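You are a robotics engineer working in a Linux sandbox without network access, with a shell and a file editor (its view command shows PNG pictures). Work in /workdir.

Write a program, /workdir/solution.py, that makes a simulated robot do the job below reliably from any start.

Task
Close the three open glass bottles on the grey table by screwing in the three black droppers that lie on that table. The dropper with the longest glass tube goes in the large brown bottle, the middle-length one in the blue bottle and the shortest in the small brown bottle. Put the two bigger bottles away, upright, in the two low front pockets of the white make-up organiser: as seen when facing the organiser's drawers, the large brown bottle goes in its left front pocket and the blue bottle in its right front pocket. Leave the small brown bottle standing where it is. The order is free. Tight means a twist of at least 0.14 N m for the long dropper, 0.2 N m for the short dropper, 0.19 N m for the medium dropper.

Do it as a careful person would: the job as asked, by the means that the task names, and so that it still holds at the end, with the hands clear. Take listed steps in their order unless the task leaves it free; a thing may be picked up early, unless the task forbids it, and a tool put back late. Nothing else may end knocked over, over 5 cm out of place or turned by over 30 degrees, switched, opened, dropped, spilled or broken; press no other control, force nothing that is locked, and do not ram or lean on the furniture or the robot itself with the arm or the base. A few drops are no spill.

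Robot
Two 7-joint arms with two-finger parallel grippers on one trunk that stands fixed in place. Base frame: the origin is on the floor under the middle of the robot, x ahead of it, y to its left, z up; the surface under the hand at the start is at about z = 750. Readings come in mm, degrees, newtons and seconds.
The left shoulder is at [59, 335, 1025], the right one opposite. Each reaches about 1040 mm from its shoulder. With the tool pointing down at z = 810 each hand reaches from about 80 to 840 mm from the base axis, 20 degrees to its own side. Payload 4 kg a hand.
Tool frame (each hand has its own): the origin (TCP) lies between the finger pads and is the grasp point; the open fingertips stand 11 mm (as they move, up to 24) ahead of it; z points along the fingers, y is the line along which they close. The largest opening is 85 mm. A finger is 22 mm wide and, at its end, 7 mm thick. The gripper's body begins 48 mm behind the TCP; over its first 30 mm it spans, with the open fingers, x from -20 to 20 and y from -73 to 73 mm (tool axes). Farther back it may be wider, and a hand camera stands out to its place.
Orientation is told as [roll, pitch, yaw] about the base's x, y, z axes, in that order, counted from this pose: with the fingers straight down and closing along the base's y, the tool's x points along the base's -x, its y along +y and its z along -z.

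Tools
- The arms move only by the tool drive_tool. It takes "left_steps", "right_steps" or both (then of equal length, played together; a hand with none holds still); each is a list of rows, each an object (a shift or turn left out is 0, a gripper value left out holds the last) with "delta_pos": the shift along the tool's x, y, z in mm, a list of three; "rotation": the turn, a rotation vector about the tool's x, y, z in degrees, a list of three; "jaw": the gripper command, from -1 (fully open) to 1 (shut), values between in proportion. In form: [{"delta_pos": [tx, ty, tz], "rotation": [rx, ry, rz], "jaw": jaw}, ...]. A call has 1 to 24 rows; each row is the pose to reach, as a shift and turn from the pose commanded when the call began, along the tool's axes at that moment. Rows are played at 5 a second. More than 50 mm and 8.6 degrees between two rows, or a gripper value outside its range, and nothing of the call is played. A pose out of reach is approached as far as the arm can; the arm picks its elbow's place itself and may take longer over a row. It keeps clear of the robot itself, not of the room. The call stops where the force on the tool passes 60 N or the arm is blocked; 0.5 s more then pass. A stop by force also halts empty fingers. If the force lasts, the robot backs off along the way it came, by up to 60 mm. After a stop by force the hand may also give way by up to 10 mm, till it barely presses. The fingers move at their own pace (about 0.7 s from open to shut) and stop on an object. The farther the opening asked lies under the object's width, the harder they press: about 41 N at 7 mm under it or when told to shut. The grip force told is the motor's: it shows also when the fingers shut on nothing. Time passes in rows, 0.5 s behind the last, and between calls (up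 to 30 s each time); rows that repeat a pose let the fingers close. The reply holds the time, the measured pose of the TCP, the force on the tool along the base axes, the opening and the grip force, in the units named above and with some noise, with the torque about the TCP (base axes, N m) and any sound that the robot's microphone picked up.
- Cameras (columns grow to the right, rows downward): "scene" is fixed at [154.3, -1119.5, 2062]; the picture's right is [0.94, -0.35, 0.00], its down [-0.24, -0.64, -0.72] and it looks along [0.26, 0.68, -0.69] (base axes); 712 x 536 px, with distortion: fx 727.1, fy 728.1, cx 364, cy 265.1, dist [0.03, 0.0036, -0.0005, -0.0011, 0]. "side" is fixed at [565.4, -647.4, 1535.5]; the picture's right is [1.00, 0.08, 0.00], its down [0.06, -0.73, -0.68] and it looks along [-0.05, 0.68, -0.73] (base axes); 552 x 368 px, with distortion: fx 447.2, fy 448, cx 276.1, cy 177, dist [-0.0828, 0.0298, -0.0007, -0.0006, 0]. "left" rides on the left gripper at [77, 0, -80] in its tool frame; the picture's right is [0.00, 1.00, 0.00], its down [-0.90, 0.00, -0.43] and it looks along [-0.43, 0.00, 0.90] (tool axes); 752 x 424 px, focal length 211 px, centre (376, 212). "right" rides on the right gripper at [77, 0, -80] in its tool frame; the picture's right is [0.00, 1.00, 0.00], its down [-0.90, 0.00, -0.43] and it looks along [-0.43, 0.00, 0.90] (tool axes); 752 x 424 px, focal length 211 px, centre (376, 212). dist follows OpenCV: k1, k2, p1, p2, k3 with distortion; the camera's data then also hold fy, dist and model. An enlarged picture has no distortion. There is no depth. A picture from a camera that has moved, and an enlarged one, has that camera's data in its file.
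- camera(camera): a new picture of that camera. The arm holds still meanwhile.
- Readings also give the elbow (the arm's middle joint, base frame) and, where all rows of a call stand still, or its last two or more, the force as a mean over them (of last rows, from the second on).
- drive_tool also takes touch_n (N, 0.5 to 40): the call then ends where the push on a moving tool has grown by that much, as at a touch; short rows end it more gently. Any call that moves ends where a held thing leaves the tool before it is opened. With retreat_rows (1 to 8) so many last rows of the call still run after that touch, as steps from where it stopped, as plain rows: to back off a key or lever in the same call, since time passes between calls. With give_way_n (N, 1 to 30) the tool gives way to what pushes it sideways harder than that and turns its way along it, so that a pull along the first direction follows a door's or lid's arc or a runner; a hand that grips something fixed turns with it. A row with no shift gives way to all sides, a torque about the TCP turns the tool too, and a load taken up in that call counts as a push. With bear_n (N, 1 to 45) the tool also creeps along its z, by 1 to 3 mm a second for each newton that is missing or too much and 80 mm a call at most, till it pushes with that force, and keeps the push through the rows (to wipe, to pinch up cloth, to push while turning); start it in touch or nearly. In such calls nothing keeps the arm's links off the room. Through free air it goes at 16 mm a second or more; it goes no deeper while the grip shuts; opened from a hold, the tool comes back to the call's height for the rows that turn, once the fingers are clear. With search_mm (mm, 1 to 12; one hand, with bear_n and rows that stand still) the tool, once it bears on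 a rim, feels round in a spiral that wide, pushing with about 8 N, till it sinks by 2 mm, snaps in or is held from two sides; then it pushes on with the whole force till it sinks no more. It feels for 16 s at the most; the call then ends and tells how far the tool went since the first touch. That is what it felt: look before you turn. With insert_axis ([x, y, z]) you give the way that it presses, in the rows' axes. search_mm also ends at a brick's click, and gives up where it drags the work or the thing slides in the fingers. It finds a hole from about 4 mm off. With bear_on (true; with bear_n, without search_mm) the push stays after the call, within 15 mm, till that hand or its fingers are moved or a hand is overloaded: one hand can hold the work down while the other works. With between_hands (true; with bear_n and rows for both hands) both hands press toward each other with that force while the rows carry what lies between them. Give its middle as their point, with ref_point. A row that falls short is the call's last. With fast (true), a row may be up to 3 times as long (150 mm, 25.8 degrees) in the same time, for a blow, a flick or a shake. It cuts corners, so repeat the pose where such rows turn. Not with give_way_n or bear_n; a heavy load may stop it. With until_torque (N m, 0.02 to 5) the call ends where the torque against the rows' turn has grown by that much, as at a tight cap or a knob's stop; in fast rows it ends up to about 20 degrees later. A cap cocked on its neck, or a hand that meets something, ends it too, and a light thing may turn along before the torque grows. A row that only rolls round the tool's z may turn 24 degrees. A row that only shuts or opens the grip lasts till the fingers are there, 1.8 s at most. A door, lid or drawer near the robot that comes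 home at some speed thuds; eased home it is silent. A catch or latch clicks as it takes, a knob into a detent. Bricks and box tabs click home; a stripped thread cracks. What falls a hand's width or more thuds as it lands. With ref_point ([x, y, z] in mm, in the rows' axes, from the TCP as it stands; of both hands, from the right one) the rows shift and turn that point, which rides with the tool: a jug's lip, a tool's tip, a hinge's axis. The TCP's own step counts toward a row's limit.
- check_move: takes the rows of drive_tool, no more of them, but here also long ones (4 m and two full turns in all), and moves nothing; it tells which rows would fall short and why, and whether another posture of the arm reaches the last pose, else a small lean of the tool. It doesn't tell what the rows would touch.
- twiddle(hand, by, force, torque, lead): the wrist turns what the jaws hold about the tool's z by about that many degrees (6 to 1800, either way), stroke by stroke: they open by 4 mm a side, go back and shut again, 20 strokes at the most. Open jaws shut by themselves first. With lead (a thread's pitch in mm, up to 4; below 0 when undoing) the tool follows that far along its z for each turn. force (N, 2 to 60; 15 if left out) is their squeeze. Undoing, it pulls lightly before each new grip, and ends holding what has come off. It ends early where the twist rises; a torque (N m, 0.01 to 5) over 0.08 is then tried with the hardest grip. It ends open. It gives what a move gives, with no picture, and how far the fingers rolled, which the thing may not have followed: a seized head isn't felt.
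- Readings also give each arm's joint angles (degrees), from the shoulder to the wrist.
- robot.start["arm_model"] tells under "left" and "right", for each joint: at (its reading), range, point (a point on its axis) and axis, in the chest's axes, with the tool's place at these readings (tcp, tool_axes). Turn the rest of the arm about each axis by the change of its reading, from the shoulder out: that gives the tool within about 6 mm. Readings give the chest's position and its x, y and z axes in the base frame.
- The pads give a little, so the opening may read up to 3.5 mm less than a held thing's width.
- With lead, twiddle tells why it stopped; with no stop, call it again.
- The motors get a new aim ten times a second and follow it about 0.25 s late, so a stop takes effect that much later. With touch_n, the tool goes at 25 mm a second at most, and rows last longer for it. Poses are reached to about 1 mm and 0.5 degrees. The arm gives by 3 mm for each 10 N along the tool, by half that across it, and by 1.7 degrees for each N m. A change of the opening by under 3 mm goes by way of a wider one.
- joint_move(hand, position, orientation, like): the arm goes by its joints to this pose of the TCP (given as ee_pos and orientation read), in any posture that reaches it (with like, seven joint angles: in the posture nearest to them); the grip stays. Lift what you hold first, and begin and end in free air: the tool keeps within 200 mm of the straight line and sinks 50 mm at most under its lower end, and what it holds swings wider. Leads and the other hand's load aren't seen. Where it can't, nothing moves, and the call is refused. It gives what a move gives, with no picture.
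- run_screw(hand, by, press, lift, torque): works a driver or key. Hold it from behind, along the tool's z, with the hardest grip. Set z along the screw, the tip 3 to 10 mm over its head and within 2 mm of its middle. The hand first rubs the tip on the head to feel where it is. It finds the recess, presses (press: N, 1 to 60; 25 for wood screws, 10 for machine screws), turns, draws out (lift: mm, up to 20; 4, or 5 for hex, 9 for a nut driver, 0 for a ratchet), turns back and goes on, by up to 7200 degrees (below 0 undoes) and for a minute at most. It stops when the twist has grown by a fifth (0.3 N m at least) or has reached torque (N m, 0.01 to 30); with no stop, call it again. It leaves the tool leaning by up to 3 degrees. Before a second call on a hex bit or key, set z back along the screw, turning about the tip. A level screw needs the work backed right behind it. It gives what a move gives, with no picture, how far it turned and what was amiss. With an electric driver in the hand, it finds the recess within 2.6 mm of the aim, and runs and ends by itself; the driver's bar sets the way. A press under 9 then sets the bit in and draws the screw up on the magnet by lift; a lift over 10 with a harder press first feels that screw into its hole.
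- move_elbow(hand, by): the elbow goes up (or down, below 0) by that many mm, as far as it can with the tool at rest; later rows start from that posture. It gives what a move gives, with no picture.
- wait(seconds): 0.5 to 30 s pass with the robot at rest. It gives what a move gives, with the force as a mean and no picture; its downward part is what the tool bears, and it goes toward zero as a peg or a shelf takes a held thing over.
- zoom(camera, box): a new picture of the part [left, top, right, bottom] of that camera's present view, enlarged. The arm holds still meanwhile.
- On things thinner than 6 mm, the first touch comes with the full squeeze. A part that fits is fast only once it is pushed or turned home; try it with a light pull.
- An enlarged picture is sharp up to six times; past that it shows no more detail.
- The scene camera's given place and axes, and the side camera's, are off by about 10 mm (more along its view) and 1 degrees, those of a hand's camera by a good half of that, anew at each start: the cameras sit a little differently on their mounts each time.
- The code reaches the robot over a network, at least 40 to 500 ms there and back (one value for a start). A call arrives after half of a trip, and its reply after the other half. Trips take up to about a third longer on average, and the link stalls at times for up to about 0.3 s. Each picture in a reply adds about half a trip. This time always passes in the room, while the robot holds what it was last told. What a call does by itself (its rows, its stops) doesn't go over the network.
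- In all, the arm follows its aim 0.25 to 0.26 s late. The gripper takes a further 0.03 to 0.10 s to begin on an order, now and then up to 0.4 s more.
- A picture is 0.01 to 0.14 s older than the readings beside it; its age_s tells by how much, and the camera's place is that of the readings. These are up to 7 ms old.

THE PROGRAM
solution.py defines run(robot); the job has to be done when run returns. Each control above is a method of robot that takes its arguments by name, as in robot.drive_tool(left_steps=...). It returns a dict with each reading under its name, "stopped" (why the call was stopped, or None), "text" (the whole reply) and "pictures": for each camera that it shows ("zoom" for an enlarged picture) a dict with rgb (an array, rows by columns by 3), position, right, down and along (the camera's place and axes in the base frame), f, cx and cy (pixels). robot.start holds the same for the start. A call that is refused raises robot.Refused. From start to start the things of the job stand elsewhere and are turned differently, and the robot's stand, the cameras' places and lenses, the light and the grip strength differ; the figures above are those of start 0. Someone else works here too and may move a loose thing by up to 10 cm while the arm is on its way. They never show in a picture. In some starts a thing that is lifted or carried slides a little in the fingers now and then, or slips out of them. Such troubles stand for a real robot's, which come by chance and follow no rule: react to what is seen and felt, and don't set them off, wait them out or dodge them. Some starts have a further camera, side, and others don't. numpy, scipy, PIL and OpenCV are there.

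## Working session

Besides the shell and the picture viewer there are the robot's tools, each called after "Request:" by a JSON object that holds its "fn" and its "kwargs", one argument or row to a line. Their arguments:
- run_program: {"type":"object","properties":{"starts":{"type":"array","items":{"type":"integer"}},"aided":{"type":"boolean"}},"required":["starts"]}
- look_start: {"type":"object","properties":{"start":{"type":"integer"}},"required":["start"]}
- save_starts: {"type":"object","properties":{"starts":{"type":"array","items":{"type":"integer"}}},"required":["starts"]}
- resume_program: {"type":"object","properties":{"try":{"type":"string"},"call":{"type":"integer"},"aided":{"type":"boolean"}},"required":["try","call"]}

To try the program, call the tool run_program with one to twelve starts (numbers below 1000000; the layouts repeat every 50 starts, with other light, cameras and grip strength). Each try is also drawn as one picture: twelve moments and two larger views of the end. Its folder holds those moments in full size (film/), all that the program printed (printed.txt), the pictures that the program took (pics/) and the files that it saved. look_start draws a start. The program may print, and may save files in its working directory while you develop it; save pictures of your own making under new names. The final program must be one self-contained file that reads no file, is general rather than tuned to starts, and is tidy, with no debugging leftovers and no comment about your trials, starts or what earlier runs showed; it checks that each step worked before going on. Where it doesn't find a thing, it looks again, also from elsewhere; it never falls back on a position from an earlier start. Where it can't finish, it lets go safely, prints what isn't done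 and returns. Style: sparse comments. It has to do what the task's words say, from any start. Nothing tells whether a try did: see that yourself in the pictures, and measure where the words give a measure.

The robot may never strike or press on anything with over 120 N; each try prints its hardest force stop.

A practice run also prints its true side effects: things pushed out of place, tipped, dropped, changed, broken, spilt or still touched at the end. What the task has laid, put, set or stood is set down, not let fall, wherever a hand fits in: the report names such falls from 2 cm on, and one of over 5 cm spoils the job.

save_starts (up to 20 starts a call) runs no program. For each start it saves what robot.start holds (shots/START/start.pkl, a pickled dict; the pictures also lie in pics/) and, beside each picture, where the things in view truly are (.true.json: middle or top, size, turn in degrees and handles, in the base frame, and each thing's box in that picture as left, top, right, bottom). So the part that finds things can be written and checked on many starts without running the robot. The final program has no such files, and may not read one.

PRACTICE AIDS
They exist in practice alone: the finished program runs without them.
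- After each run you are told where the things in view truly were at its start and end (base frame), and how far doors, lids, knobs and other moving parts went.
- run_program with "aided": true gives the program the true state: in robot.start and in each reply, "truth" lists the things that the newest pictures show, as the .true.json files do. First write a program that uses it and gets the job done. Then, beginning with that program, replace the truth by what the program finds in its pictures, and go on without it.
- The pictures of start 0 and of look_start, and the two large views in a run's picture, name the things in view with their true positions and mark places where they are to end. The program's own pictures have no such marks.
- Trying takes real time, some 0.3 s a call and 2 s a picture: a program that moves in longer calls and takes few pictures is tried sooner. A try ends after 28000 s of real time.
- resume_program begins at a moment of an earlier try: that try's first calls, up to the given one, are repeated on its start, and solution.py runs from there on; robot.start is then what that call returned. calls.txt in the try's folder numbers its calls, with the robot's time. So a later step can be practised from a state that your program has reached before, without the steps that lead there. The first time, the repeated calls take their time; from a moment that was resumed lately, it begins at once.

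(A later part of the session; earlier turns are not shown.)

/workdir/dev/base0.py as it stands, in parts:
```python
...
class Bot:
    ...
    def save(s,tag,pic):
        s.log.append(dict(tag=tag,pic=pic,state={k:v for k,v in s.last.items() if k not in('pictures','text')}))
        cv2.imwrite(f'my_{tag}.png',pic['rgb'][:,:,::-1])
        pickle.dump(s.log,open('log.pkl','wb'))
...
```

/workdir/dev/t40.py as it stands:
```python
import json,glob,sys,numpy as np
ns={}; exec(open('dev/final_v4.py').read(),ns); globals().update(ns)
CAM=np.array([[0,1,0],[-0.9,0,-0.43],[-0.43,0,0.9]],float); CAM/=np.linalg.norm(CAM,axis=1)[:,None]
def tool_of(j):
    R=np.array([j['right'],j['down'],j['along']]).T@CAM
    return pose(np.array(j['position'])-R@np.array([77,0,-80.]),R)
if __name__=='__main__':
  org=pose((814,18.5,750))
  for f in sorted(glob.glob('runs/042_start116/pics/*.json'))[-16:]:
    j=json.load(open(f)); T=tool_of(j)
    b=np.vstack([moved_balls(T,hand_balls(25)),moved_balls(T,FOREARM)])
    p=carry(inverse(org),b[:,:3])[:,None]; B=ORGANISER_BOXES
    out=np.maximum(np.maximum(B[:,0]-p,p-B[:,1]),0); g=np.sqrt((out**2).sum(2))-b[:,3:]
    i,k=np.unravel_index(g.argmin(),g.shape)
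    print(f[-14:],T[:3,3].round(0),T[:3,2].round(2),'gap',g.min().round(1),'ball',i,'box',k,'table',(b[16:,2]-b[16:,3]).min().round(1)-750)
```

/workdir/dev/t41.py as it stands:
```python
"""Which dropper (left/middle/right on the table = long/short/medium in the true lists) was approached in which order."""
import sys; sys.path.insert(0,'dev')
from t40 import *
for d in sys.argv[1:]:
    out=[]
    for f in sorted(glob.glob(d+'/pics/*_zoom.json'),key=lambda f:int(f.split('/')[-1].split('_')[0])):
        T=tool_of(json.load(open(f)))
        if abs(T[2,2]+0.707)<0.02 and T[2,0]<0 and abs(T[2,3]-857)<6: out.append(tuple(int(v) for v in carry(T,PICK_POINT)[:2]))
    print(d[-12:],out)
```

View /tmp/m.png

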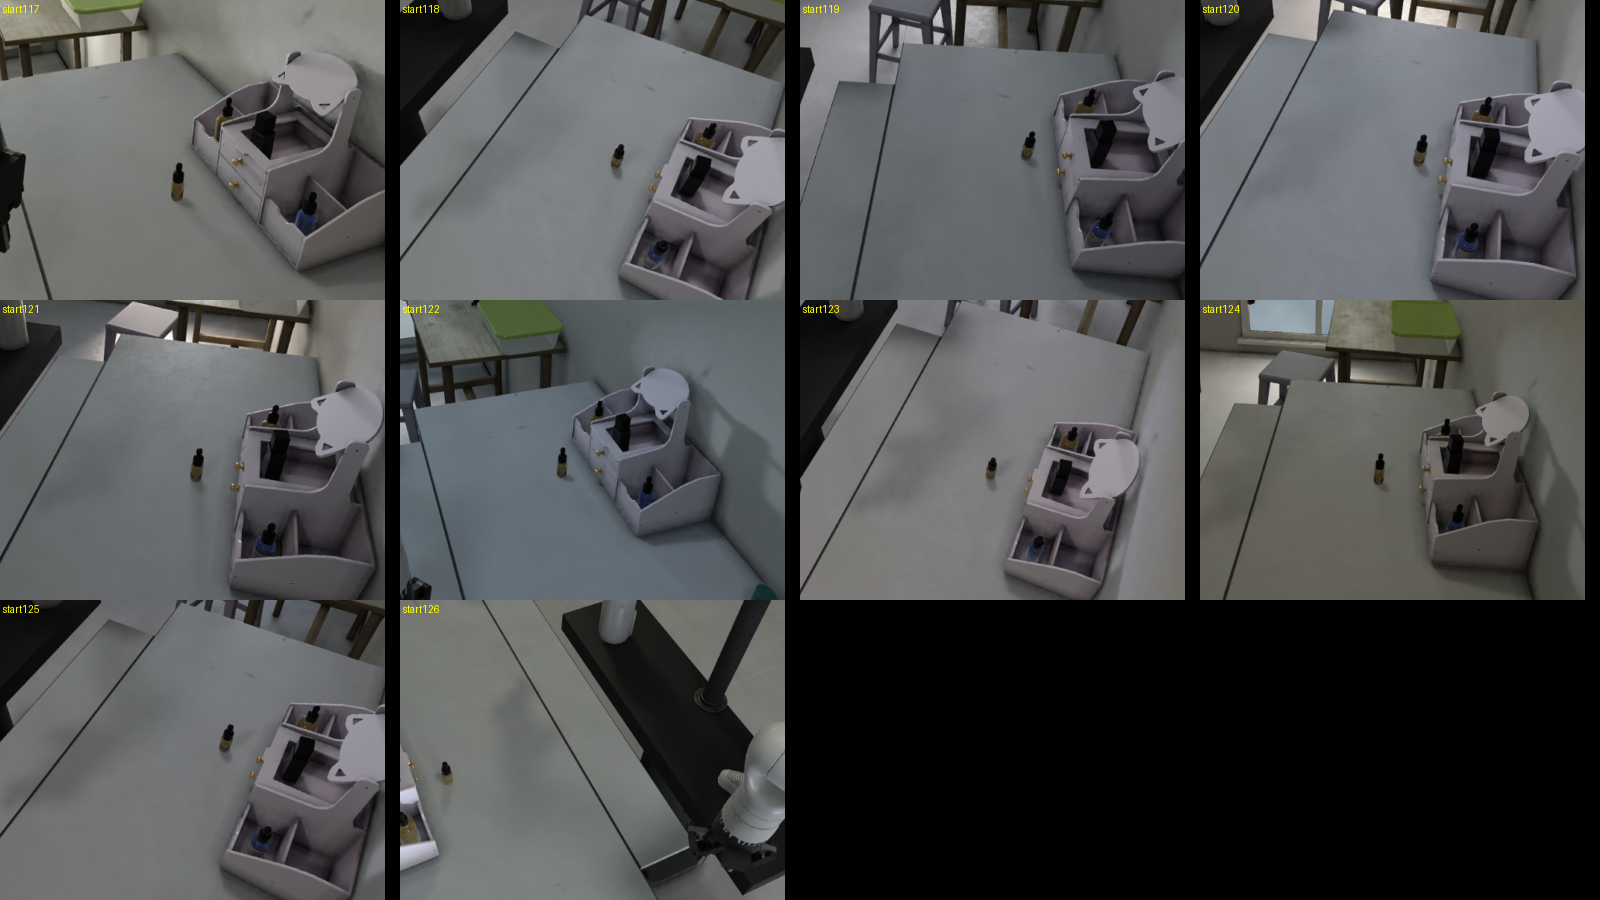

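Request:
{"fn": "run_program", "kwargs": {
  "starts": [127,128,129,130,131,132,133,134,135,136,137,138]
}}

```text
start 127: the program ran to its end; ended at 938 s after 577 calls; force stops 0; side effects: none; picture: runs/049_start127/film.png
truly, at the start (base frame, mm): large dropper bottle middle [713.0, 15.0, 805.0], turned 22.0 degrees; lavender bottle middle [693.0, -197.0, 789.0], turned -8.0 degrees; slim dropper bottle middle [734.0, -104.0, 779.0], turned -143.0 degrees; organiser left front pocket top [859.0, -23.0, 757.0], turned -90.0 degrees; organiser right front pocket top [859.0, -292.0, 757.0], turned -90.0 degrees; medium dropper middle [529.0, -180.0, 760.0], turned -90.0 degrees; long dropper middle [546.0, 160.0, 758.0], turned -90.0 degrees; short dropper middle [584.0, 15.0, 761.0], turned 165.0 degrees; perfume cap middle [863.0, -141.0, 909.0], turned -82.0 degrees; perfume bottle middle [863.0, -141.0, 861.0], turned -82.0 degrees; organiser lid middle [893.0, -157.0, 870.0], turned to -0.0 degrees (shut 0.0, open 67.0)
truly, at the end (base frame, mm): large dropper bottle middle [858.0, -21.0, 812.0], turned 23.0 degrees; lavender bottle middle [860.0, -294.0, 796.0], turned -13.0 degrees; slim dropper bottle middle [735.0, -106.0, 779.0], turned -144.0 degrees; organiser right front pocket top [859.0, -292.0, 757.0], turned -90.0 degrees
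truly, parts that move: organiser lid turns from 0 (shut) to 67 (open) degrees: -0 at the start, -0 to -0 on the way, -0 at the end; organiser top drawer slides from 0 (shut) to 140 (open) mm: 0 at the start, 0 to 0 on the way, 0 at the end; swivel mirror turns from 0 (shut) to 180 (open) degrees: 124.1 at the start, 124.1 to 124.2 on the way, 124.2 at the end; organiser bottom drawer slides from 0 (shut) to 140 (open) mm: 0 at the start, 0 to 0 on the way, 0 at the end; oil pump slides from 0 (shut) to 15 (open) mm: -0 at the start, -0 to -0 on the way, -0 at the end
The large brown bottle is closed with the long dropper, to a twist of 0.30 N m.
The blue bottle is closed with the medium dropper, to a twist of 0.29 N m.
The small brown bottle is closed with the short dropper, to a twist of 0.31 N m.
Done: all three bottles are closed and in their places.

start 128: the program ran to its end; ended at 940 s after 508 calls; force stops 0; side effects: none; picture: runs/049_start128/film.png
truly, at the start (base frame, mm): large dropper bottle middle [707.0, 129.0, 805.0], turned -169.0 degrees; lavender bottle middle [650.0, -123.0, 789.0], turned -104.0 degrees; slim dropper bottle middle [710.0, 6.0, 779.0], turned 108.0 degrees; long dropper middle [546.0, 210.0, 758.0], turned -90.0 degrees; short dropper middle [584.0, 65.0, 761.0], turned 165.0 degrees; medium dropper middle [530.0, -130.0, 760.0], turned -90.0 degrees; perfume cap middle [864.0, -18.0, 909.0], turned -82.0 degrees; perfume bottle middle [864.0, -18.0, 861.0], turned -82.0 degrees
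truly, at the end (base frame, mm): large dropper bottle middle [860.0, 104.0, 812.0], turned -169.0 degrees; lavender bottle middle [859.0, -168.0, 796.0], turned -104.0 degrees; slim dropper bottle middle [711.0, 6.0, 779.0], turned 106.0 degrees; organiser right front pocket top [859.0, -168.0, 757.0], turned -90.0 degrees; glass stirring rod middle [615.0, -650.0, 753.0], turned -82.0 degrees
truly, parts that move: organiser lid turns from 0 (shut) to 67 (open) degrees: -0 at the start, -0 to -0 on the way, -0 at the end; organiser top drawer slides from 0 (shut) to 140 (open) mm: 0 at the start, 0 to 0 on the way, 0 at the end; swivel mirror turns from 0 (shut) to 180 (open) degrees: 124.1 at the start, 124.1 to 124.2 on the way, 124.2 at the end; organiser bottom drawer slides from 0 (shut) to 140 (open) mm: 0 at the start, 0 to 0 on the way, 0 at the end
The large brown bottle is closed with the long dropper, to a twist of 0.24 N m.
The blue bottle is closed with the medium dropper, to a twist of 0.34 N m.
The small brown bottle is closed with the short dropper, to a twist of 0.31 N m.
Done: all three bottles are closed and in their places.

start 129: the program ran to its end; ended at 941 s after 589 calls; force stops 0; side effects: none; picture: runs/049_start129/film.png
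truly, at the start (base frame, mm): large dropper bottle middle [679.0, 96.0, 805.0], turned 168.0 degrees; lavender bottle middle [620.0, -138.0, 789.0], turned 113.0 degrees; slim dropper bottle middle [661.0, 13.0, 779.0], turned -77.0 degrees; organiser right front pocket top [811.0, -166.0, 757.0], turned -90.0 degrees; medium dropper middle [529.0, -180.0, 760.0], turned -90.0 degrees; long dropper middle [546.0, 160.0, 758.0], turned -90.0 degrees; short dropper middle [584.0, 15.0, 761.0], turned 165.0 degrees; perfume cap middle [815.0, -15.0, 909.0], turned -82.0 degrees; perfume bottle middle [815.0, -15.0, 861.0], turned -82.0 degrees; organiser lid middle [845.0, -31.0, 870.0], turned to -0.0 degrees (shut 0.0, open 67.0)
truly, at the end (base frame, mm): large dropper bottle middle [807.0, 105.0, 812.0], turned 167.0 degrees; lavender bottle middle [809.0, -168.0, 796.0], turned 112.0 degrees; slim dropper bottle middle [662.0, 13.0, 779.0], turned -84.0 degrees; organiser right front pocket top [811.0, -166.0, 757.0], turned -90.0 degrees
truly, parts that move: organiser lid turns from 0 (shut) to 67 (open) degrees: -0 at the start, -0 to -0 on the way, -0 at the end; organiser top drawer slides from 0 (shut) to 140 (open) mm: 0 at the start, 0 to 0 on the way, 0 at the end; swivel mirror turns from 0 (shut) to 180 (open) degrees: 124.1 at the start, 124.1 to 124.2 on the way, 124.2 at the end; organiser bottom drawer slides from 0 (shut) to 140 (open) mm: 0 at the start, 0 to 0 on the way, 0 at the end
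The large brown bottle is closed with the long dropper, to a twist of 0.24 N m.
The blue bottle is closed with the medium dropper, to a twist of 0.32 N m.
The small brown bottle is closed with the short dropper, to a twist of 0.30 N m.
Done: all three bottles are closed and in their places.

start 130: the program ran to its end; ended at 1031 s after 670 calls; force stops 0; side effects: none; picture: runs/049_start130/film.png
truly, at the start (base frame, mm): large dropper bottle middle [722.0, 135.0, 805.0], turned -114.0 degrees; lavender bottle middle [680.0, -95.0, 789.0], turned 112.0 degrees; slim dropper bottle middle [738.0, 69.0, 779.0], turned 146.0 degrees; long dropper middle [546.0, 110.0, 758.0], turned -90.0 degrees; medium dropper middle [529.0, -230.0, 760.0], turned -90.0 degrees; short dropper middle [584.0, -35.0, 761.0], turned 165.0 degrees
truly, at the end (base frame, mm): large dropper bottle middle [858.0, 147.0, 812.0], turned -115.0 degrees; lavender bottle middle [860.0, -125.0, 796.0], turned 113.0 degrees; slim dropper bottle middle [738.0, 69.0, 779.0], turned 136.0 degrees; organiser left front pocket top [859.0, 145.0, 757.0], turned -90.0 degrees; organiser right front pocket top [859.0, -124.0, 757.0], turned -90.0 degrees
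truly, parts that move: organiser lid turns from 0 (shut) to 67 (open) degrees: -0 at the start, -0 to -0 on the way, -0 at the end; organiser top drawer slides from 0 (shut) to 140 (open) mm: 0 at the start, 0 to 0 on the way, 0 at the end; swivel mirror turns from 0 (shut) to 180 (open) degrees: 124.1 at the start, 124.1 to 124.2 on the way, 124.2 at the end; organiser bottom drawer slides from 0 (shut) to 140 (open) mm: 0 at the start, 0 to 0 on the way, 0 at the end; oil pump slides from 0 (shut) to 15 (open) mm: -0 at the start, -0 to -0 on the way, -0 at the end
The large brown bottle is closed with the long dropper, to a twist of 0.25 N m.
The blue bottle is closed with the medium dropper, to a twist of 0.31 N m.
The small brown bottle is closed with the short dropper, to a twist of 0.31 N m.
Done: all three bottles are closed and in their places.

start 131: the program ran to its end; ended at 1102 s after 619 calls; force stops 0; side effects: none; picture: runs/049_start131/film.png
truly, at the start (base frame, mm): large dropper bottle middle [722.0, 130.0, 805.0], turned 109.0 degrees; lavender bottle middle [680.0, -101.0, 789.0], turned -90.0 degrees; slim dropper bottle middle [715.0, 56.0, 779.0], turned 111.0 degrees; organiser left front pocket top [859.0, 152.0, 757.0], turned -90.0 degrees; organiser right front pocket top [859.0, -117.0, 757.0], turned -90.0 degrees; medium dropper middle [530.0, -230.0, 760.0], turned -90.0 degrees; short dropper middle [584.0, -35.0, 761.0], turned 165.0 degrees; long dropper middle [546.0, 110.0, 758.0], turned -90.0 degrees; perfume cap middle [864.0, 34.0, 909.0], turned -82.0 degrees
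truly, at the end (base frame, mm): large dropper bottle middle [860.0, 155.0, 812.0], turned 109.0 degrees; lavender bottle middle [860.0, -118.0, 796.0], turned -93.0 degrees; slim dropper bottle middle [716.0, 55.0, 779.0], turned 109.0 degrees; organiser right front pocket top [859.0, -117.0, 757.0], turned -90.0 degrees
truly, parts that move: organiser lid turns from 0 (shut) to 67 (open) degrees: -0 at the start, -0 to -0 on the way, -0 at the end; organiser top drawer slides from 0 (shut) to 140 (open) mm: 0 at the start, 0 to 0 on the way, 0 at the end; swivel mirror turns from 0 (shut) to 180 (open) degrees: 124.1 at the start, 124.1 to 124.2 on the way, 124.2 at the end; organiser bottom drawer slides from 0 (shut) to 140 (open) mm: 0 at the start, 0 to 0 on the way, 0 at the end; oil pump slides from 0 (shut) to 15 (open) mm: -0 at the start, -0 to -0 on the way, -0 at the end
The large brown bottle is closed with the long dropper, to a twist of 0.28 N m.
The blue bottle is closed with the medium dropper, to a twist of 0.30 N m.
The small brown bottle is closed with the short dropper, to a twist of 0.31 N m.
Done: all three bottles are closed and in their places.

start 132: the program ran to its end; ended at 1161 s after 610 calls; force stops 0; side effects: none; picture: runs/049_start132/film.png
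truly, at the start (base frame, mm): large dropper bottle middle [727.0, 222.0, 805.0], turned 162.0 degrees; lavender bottle middle [682.0, -58.0, 789.0], turned 6.0 degrees; slim dropper bottle middle [726.0, 112.0, 779.0], turned -20.0 degrees; medium dropper middle [529.0, -180.0, 760.0], turned -90.0 degrees; short dropper middle [584.0, 15.0, 761.0], turned 165.0 degrees
truly, at the end (base frame, mm): large dropper bottle middle [861.0, 208.0, 812.0], turned 163.0 degrees; lavender bottle middle [858.0, -65.0, 796.0], turned 4.0 degrees; slim dropper bottle middle [726.0, 112.0, 779.0], turned -22.0 degrees; organiser left front pocket top [859.0, 205.0, 757.0], turned -90.0 degrees; organiser right front pocket top [859.0, -64.0, 757.0], turned -90.0 degrees
truly, parts that move: organiser lid turns from 0 (shut) to 67 (open) degrees: -0 at the start, -0 to -0 on the way, -0 at the end; organiser top drawer slides from 0 (shut) to 140 (open) mm: 0 at the start, 0 to 0 on the way, 0 at the end; swivel mirror turns from 0 (shut) to 180 (open) degrees: 124.1 at the start, 124.1 to 124.2 on the way, 124.2 at the end; organiser bottom drawer slides from 0 (shut) to 140 (open) mm: 0 at the start, 0 to 0 on the way, 0 at the end; oil pump slides from 0 (shut) to 15 (open) mm: -0 at the start, -0 to -0 on the way, -0 at the end
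The large brown bottle is closed with the long dropper, to a twist of 0.25 N m.
Setback: the large brown bottle slid in the fingers, and was set down on the way
The blue bottle is closed with the medium dropper, to a twist of 0.31 N m.
The small brown bottle is closed with the short dropper, to a twist of 0.31 N m.
Done: all three bottles are closed and in their places.

start 133: the program ran to its end; ended at 851 s after 485 calls; force stops 0; side effects: none; picture: runs/049_start133/film.png
truly, at the start (base frame, mm): large dropper bottle middle [703.0, 75.0, 805.0], turned -11.0 degrees; lavender bottle middle [673.0, -107.0, 789.0], turned -28.0 degrees; slim dropper bottle middle [713.0, -23.0, 779.0], turned -77.0 degrees; organiser right front pocket top [859.0, -184.0, 757.0], turned -90.0 degrees; medium dropper middle [530.0, -130.0, 760.0], turned -90.0 degrees; long dropper middle [546.0, 210.0, 758.0], turned -90.0 degrees; short dropper middle [584.0, 65.0, 761.0], turned 165.0 degrees; perfume cap middle [863.0, -33.0, 909.0], turned -82.0 degrees
truly, at the end (base frame, mm): large dropper bottle middle [859.0, 89.0, 812.0], turned -11.0 degrees; lavender bottle middle [860.0, -185.0, 796.0], turned -28.0 degrees; slim dropper bottle middle [714.0, -23.0, 779.0], turned -81.0 degrees; organiser right front pocket top [859.0, -184.0, 757.0], turned -90.0 degrees; glass stirring rod middle [615.0, -650.0, 753.0], turned -82.0 degrees
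truly, parts that move: organiser lid turns from 0 (shut) to 67 (open) degrees: -0 at the start, -0 to -0 on the way, -0 at the end; organiser top drawer slides from 0 (shut) to 140 (open) mm: 0 at the start, 0 to 0 on the way, 0 at the end; swivel mirror turns from 0 (shut) to 180 (open) degrees: 124.1 at the start, 124.1 to 124.2 on the way, 124.2 at the end; organiser bottom drawer slides from 0 (shut) to 140 (open) mm: 0 at the start, 0 to 0 on the way, 0 at the end
The large brown bottle is closed with the long dropper, to a twist of 0.34 N m.
The blue bottle is closed with the medium dropper, to a twist of 0.32 N m.
The small brown bottle is closed with the short dropper, to a twist of 0.32 N m.
Done: all three bottles are closed and in their places.

start 134: the program ran to its end; ended at 1023 s after 560 calls; force stops 0; side effects: none; picture: runs/049_start134/film.png
truly, at the start (base frame, mm): large dropper bottle middle [706.0, 199.0, 805.0], turned -101.0 degrees; lavender bottle middle [666.0, -73.0, 789.0], turned -175.0 degrees; slim dropper bottle middle [723.0, 79.0, 779.0], turned -106.0 degrees; organiser right front pocket top [859.0, -77.0, 757.0], turned -90.0 degrees; medium dropper middle [529.0, -180.0, 760.0], turned -90.0 degrees; short dropper middle [584.0, 15.0, 761.0], turned 165.0 degrees
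truly, at the end (base frame, mm): large dropper bottle middle [858.0, 194.0, 812.0], turned -103.0 degrees; lavender bottle middle [860.0, -80.0, 796.0], turned -176.0 degrees; slim dropper bottle middle [724.0, 79.0, 779.0], turned -110.0 degrees; organiser left front pocket top [859.0, 192.0, 757.0], turned -90.0 degrees; organiser right front pocket top [859.0, -77.0, 757.0], turned -90.0 degrees
truly, parts that move: organiser lid turns from 0 (shut) to 67 (open) degrees: -0 at the start, -0 to -0 on the way, -0 at the end; organiser top drawer slides from 0 (shut) to 140 (open) mm: 0 at the start, 0 to 0 on the way, 0 at the end; swivel mirror turns from 0 (shut) to 180 (open) degrees: 124.1 at the start, 124.1 to 124.2 on the way, 124.2 at the end; organiser bottom drawer slides from 0 (shut) to 140 (open) mm: 0 at the start, 0 to 0 on the way, 0 at the end; oil pump slides from 0 (shut) to 15 (open) mm: -0 at the start, -0 to -0 on the way, -0 at the end
The large brown bottle is closed with the long dropper, to a twist of 0.27 N m.
The blue bottle is closed with the medium dropper, to a twist of 0.31 N m.
The small brown bottle is closed with the short dropper, to a twist of 0.33 N m.
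Done: all three bottles are closed and in their places.

start 135: the program ran to its end; ended at 1090 s after 529 calls; force stops 0; side effects: none; picture: runs/049_start135/film.png
truly, at the start (base frame, mm): large dropper bottle middle [722.0, 55.0, 805.0], turned -70.0 degrees; lavender bottle middle [674.0, -179.0, 789.0], turned -58.0 degrees; slim dropper bottle middle [726.0, -68.0, 779.0], turned -20.0 degrees; organiser left front pocket top [859.0, 25.0, 757.0], turned -90.0 degrees; organiser right front pocket top [859.0, -244.0, 757.0], turned -90.0 degrees; medium dropper middle [529.0, -180.0, 760.0], turned -90.0 degrees; long dropper middle [546.0, 160.0, 758.0], turned -90.0 degrees; short dropper middle [584.0, 15.0, 761.0], turned 165.0 degrees; perfume cap middle [863.0, -93.0, 909.0], turned -82.0 degrees; perfume bottle middle [863.0, -93.0, 861.0], turned -82.0 degrees
truly, at the end (base frame, mm): large dropper bottle middle [859.0, 27.0, 812.0], turned -69.0 degrees; lavender bottle middle [861.0, -246.0, 796.0], turned -58.0 degrees; slim dropper bottle middle [726.0, -68.0, 779.0], turned -23.0 degrees; organiser right front pocket top [859.0, -244.0, 757.0], turned -90.0 degrees
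truly, parts that move: organiser lid turns from 0 (shut) to 67 (open) degrees: -0 at the start, -0 to -0 on the way, -0 at the end; organiser top drawer slides from 0 (shut) to 140 (open) mm: 0 at the start, 0 to 0 on the way, 0 at the end; swivel mirror turns from 0 (shut) to 180 (open) degrees: 124.1 at the start, 124.1 to 124.2 on the way, 124.2 at the end; organiser bottom drawer slides from 0 (shut) to 140 (open) mm: 0 at the start, 0 to 0 on the way, 0 at the end; oil pump slides from 0 (shut) to 15 (open) mm: -0 at the start, -0 to -0 on the way, -0 at the end
The large brown bottle is closed with the long dropper, to a twist of 0.26 N m.
The blue bottle is closed with the medium dropper, to a twist of 0.29 N m.
The small brown bottle is closed with the short dropper, to a twist of 0.30 N m.
Done: all three bottles are closed and in their places.

start 136: the program ran to its end; ended at 950 s after 570 calls; force stops 0; side effects: none; picture: runs/049_start136/film.png
truly, at the start (base frame, mm): large dropper bottle middle [742.0, 2.0, 805.0], turned 63.0 degrees; lavender bottle middle [709.0, -124.0, 789.0], turned 37.0 degrees; slim dropper bottle middle [726.0, -61.0, 779.0], turned -20.0 degrees; organiser left front pocket top [859.0, 32.0, 757.0], turned -90.0 degrees; organiser right front pocket top [859.0, -237.0, 757.0], turned -90.0 degrees; long dropper middle [546.0, 160.0, 758.0], turned -90.0 degrees; medium dropper middle [529.0, -180.0, 760.0], turned -90.0 degrees; short dropper middle [584.0, 15.0, 761.0], turned 165.0 degrees
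truly, at the end (base frame, mm): large dropper bottle middle [859.0, 35.0, 812.0], turned 53.0 degrees; lavender bottle middle [858.0, -240.0, 796.0], turned 36.0 degrees; slim dropper bottle middle [727.0, -61.0, 779.0], turned -22.0 degrees; organiser right front pocket top [859.0, -237.0, 757.0], turned -90.0 degrees
truly, parts that move: organiser lid turns from 0 (shut) to 67 (open) degrees: -0 at the start, -0 to -0 on the way, -0 at the end; organiser top drawer slides from 0 (shut) to 140 (open) mm: 0 at the start, 0 to 0 on the way, 0 at the end; swivel mirror turns from 0 (shut) to 180 (open) degrees: 124.1 at the start, 124.1 to 124.2 on the way, 124.2 at the end; organiser bottom drawer slides from 0 (shut) to 140 (open) mm: 0 at the start, 0 to 0 on the way, 0 at the end; oil pump slides from 0 (shut) to 15 (open) mm: -0 at the start, -0 to -0 on the way, -0 at the end
The large brown bottle is closed with the long dropper, to a twist of 0.33 N m.
Setback: the large brown bottle slid in the fingers, and was set down on the way
The blue bottle is closed with the medium dropper, to a twist of 0.29 N m.
The small brown bottle is closed with the short dropper, to a twist of 0.30 N m.
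Done: all three bottles are closed and in their places.

start 137: the program ran to its end; ended at 876 s after 531 calls; force stops 0; side effects: none; picture: runs/049_start137/film.png
truly, at the start (base frame, mm): large dropper bottle middle [740.0, 213.0, 805.0], turned -43.0 degrees; lavender bottle middle [682.0, -25.0, 789.0], turned 178.0 degrees; slim dropper bottle middle [722.0, 103.0, 779.0], turned -57.0 degrees; medium dropper middle [530.0, -130.0, 760.0], turned -90.0 degrees; long dropper middle [546.0, 210.0, 758.0], turned -90.0 degrees; short dropper middle [584.0, 65.0, 761.0], turned 165.0 degrees
truly, at the end (base frame, mm): large dropper bottle middle [857.0, 209.0, 812.0], turned -43.0 degrees; lavender bottle middle [859.0, -65.0, 796.0], turned 177.0 degrees; slim dropper bottle middle [722.0, 103.0, 779.0], turned -57.0 degrees; organiser right front pocket top [859.0, -64.0, 757.0], turned -90.0 degrees; glass stirring rod middle [615.0, -650.0, 753.0], turned -82.0 degrees
truly, parts that move: organiser lid turns from 0 (shut) to 67 (open) degrees: -0 at the start, -0 to -0 on the way, -0 at the end; organiser top drawer slides from 0 (shut) to 140 (open) mm: 0 at the start, 0 to 0 on the way, 0 at the end; swivel mirror turns from 0 (shut) to 180 (open) degrees: 124.1 at the start, 124.1 to 124.2 on the way, 124.2 at the end; organiser bottom drawer slides from 0 (shut) to 140 (open) mm: 0 at the start, 0 to 0 on the way, 0 at the end; oil pump slides from 0 (shut) to 15 (open) mm: -0 at the start, -0 to -0 on the way, -0 at the end
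The large brown bottle is closed with the long dropper, to a twist of 0.24 N m.
The blue bottle is closed with the medium dropper, to a twist of 0.31 N m.
The small brown bottle is closed with the short dropper, to a twist of 0.31 N m.
Done: all three bottles are closed and in their places.

start 138: the program ran to its end; ended at 1179 s after 610 calls; force stops 0; side effects: none; picture: runs/049_start138/film.png
truly, at the start (base frame, mm): large dropper bottle middle [786.0, 187.0, 805.0], turned 86.0 degrees; lavender bottle middle [739.0, -47.0, 789.0], turned 122.0 degrees; slim dropper bottle middle [784.0, 41.0, 779.0], turned -23.0 degrees; organiser left front pocket top [909.0, 150.0, 757.0], turned -90.0 degrees; organiser right front pocket top [909.0, -119.0, 757.0], turned -90.0 degrees; medium dropper middle [579.0, -180.0, 760.0], turned -90.0 degrees; long dropper middle [596.0, 160.0, 758.0], turned -90.0 degrees; short dropper middle [634.0, 15.0, 761.0], turned 165.0 degrees; perfume cap middle [914.0, 32.0, 909.0], turned -82.0 degrees
truly, at the end (base frame, mm): large dropper bottle middle [910.0, 154.0, 812.0], turned 85.0 degrees; lavender bottle middle [908.0, -121.0, 796.0], turned 119.0 degrees; slim dropper bottle middle [785.0, 42.0, 779.0], turned -25.0 degrees; organiser left front pocket top [909.0, 150.0, 757.0], turned -90.0 degrees; organiser right front pocket top [909.0, -119.0, 757.0], turned -90.0 degrees
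truly, parts that move: organiser lid turns from 0 (shut) to 67 (open) degrees: -0 at the start, -0 to -0 on the way, -0 at the end; organiser top drawer slides from 0 (shut) to 140 (open) mm: 0 at the start, 0 to 0 on the way, 0 at the end; swivel mirror turns from 0 (shut) to 180 (open) degrees: 124.1 at the start, 124.1 to 124.2 on the way, 124.2 at the end; organiser bottom drawer slides from 0 (shut) to 140 (open) mm: 0 at the start, 0 to 0 on the way, 0 at the end; oil pump slides from 0 (shut) to 15 (open) mm: -0 at the start, -0 to -0 on the way, -0 at the end
The large brown bottle is closed with the long dropper, to a twist of 0.28 N m.
The blue bottle is closed with the medium dropper, to a twist of 0.31 N m.
The small brown bottle is closed with the short dropper, to a twist of 0.30 N m.
Done: all three bottles are closed and in their places.
```

```bash
cd /workdir; python dev/t41.py runs/049_start*; cat > dev/ends.py <<'E'
import sys,glob
from PIL import Image, ImageDraw
ds=sys.argv[1:]; W=Image.new('RGB',(4*400,((len(ds)+3)//4)*280))
for i,d in enumerate(ds):
    im=Image.open(sorted(glob.glob(d+'/film/*.png'))[-1]).convert('RGB').crop((50,20,590,398)).resize((400,280),Image.LANCZOS)
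    ImageDraw.Draw(im).text((3,3),d[-8:],fill=(255,255,0)); W.paste(im,(i%4*400,i//4*280))
W.save('/tmp/m.png')
E
python dev/ends.py runs/049_start* runs/048_start126
```

```text
049_start127 [(520, 160), (521, -179), (585, 14)]
049_start128 [(523, 210), (521, -130), (582, 63)]
049_start129 [(518, 162), (516, -178), (581, 15)]
049_start130 [(520, 109), (519, -229), (586, -32)]
049_start131 [(521, 111), (516, -229), (582, -35)]
049_start132 [(523, 160), (518, -181), (582, 13)]
049_start133 [(521, 209), (519, -129), (581, 63)]
049_start134 [(521, 158), (520, -181), (585, 15)]
049_start135 [(519, 159), (518, -179), (582, 12)]
049_start136 [(521, 159), (520, -179), (585, 14)]
049_start137 [(520, 210), (517, -131), (582, 63)]
049_start138 [(571, 162), (570, -178), (635, 14)]
```

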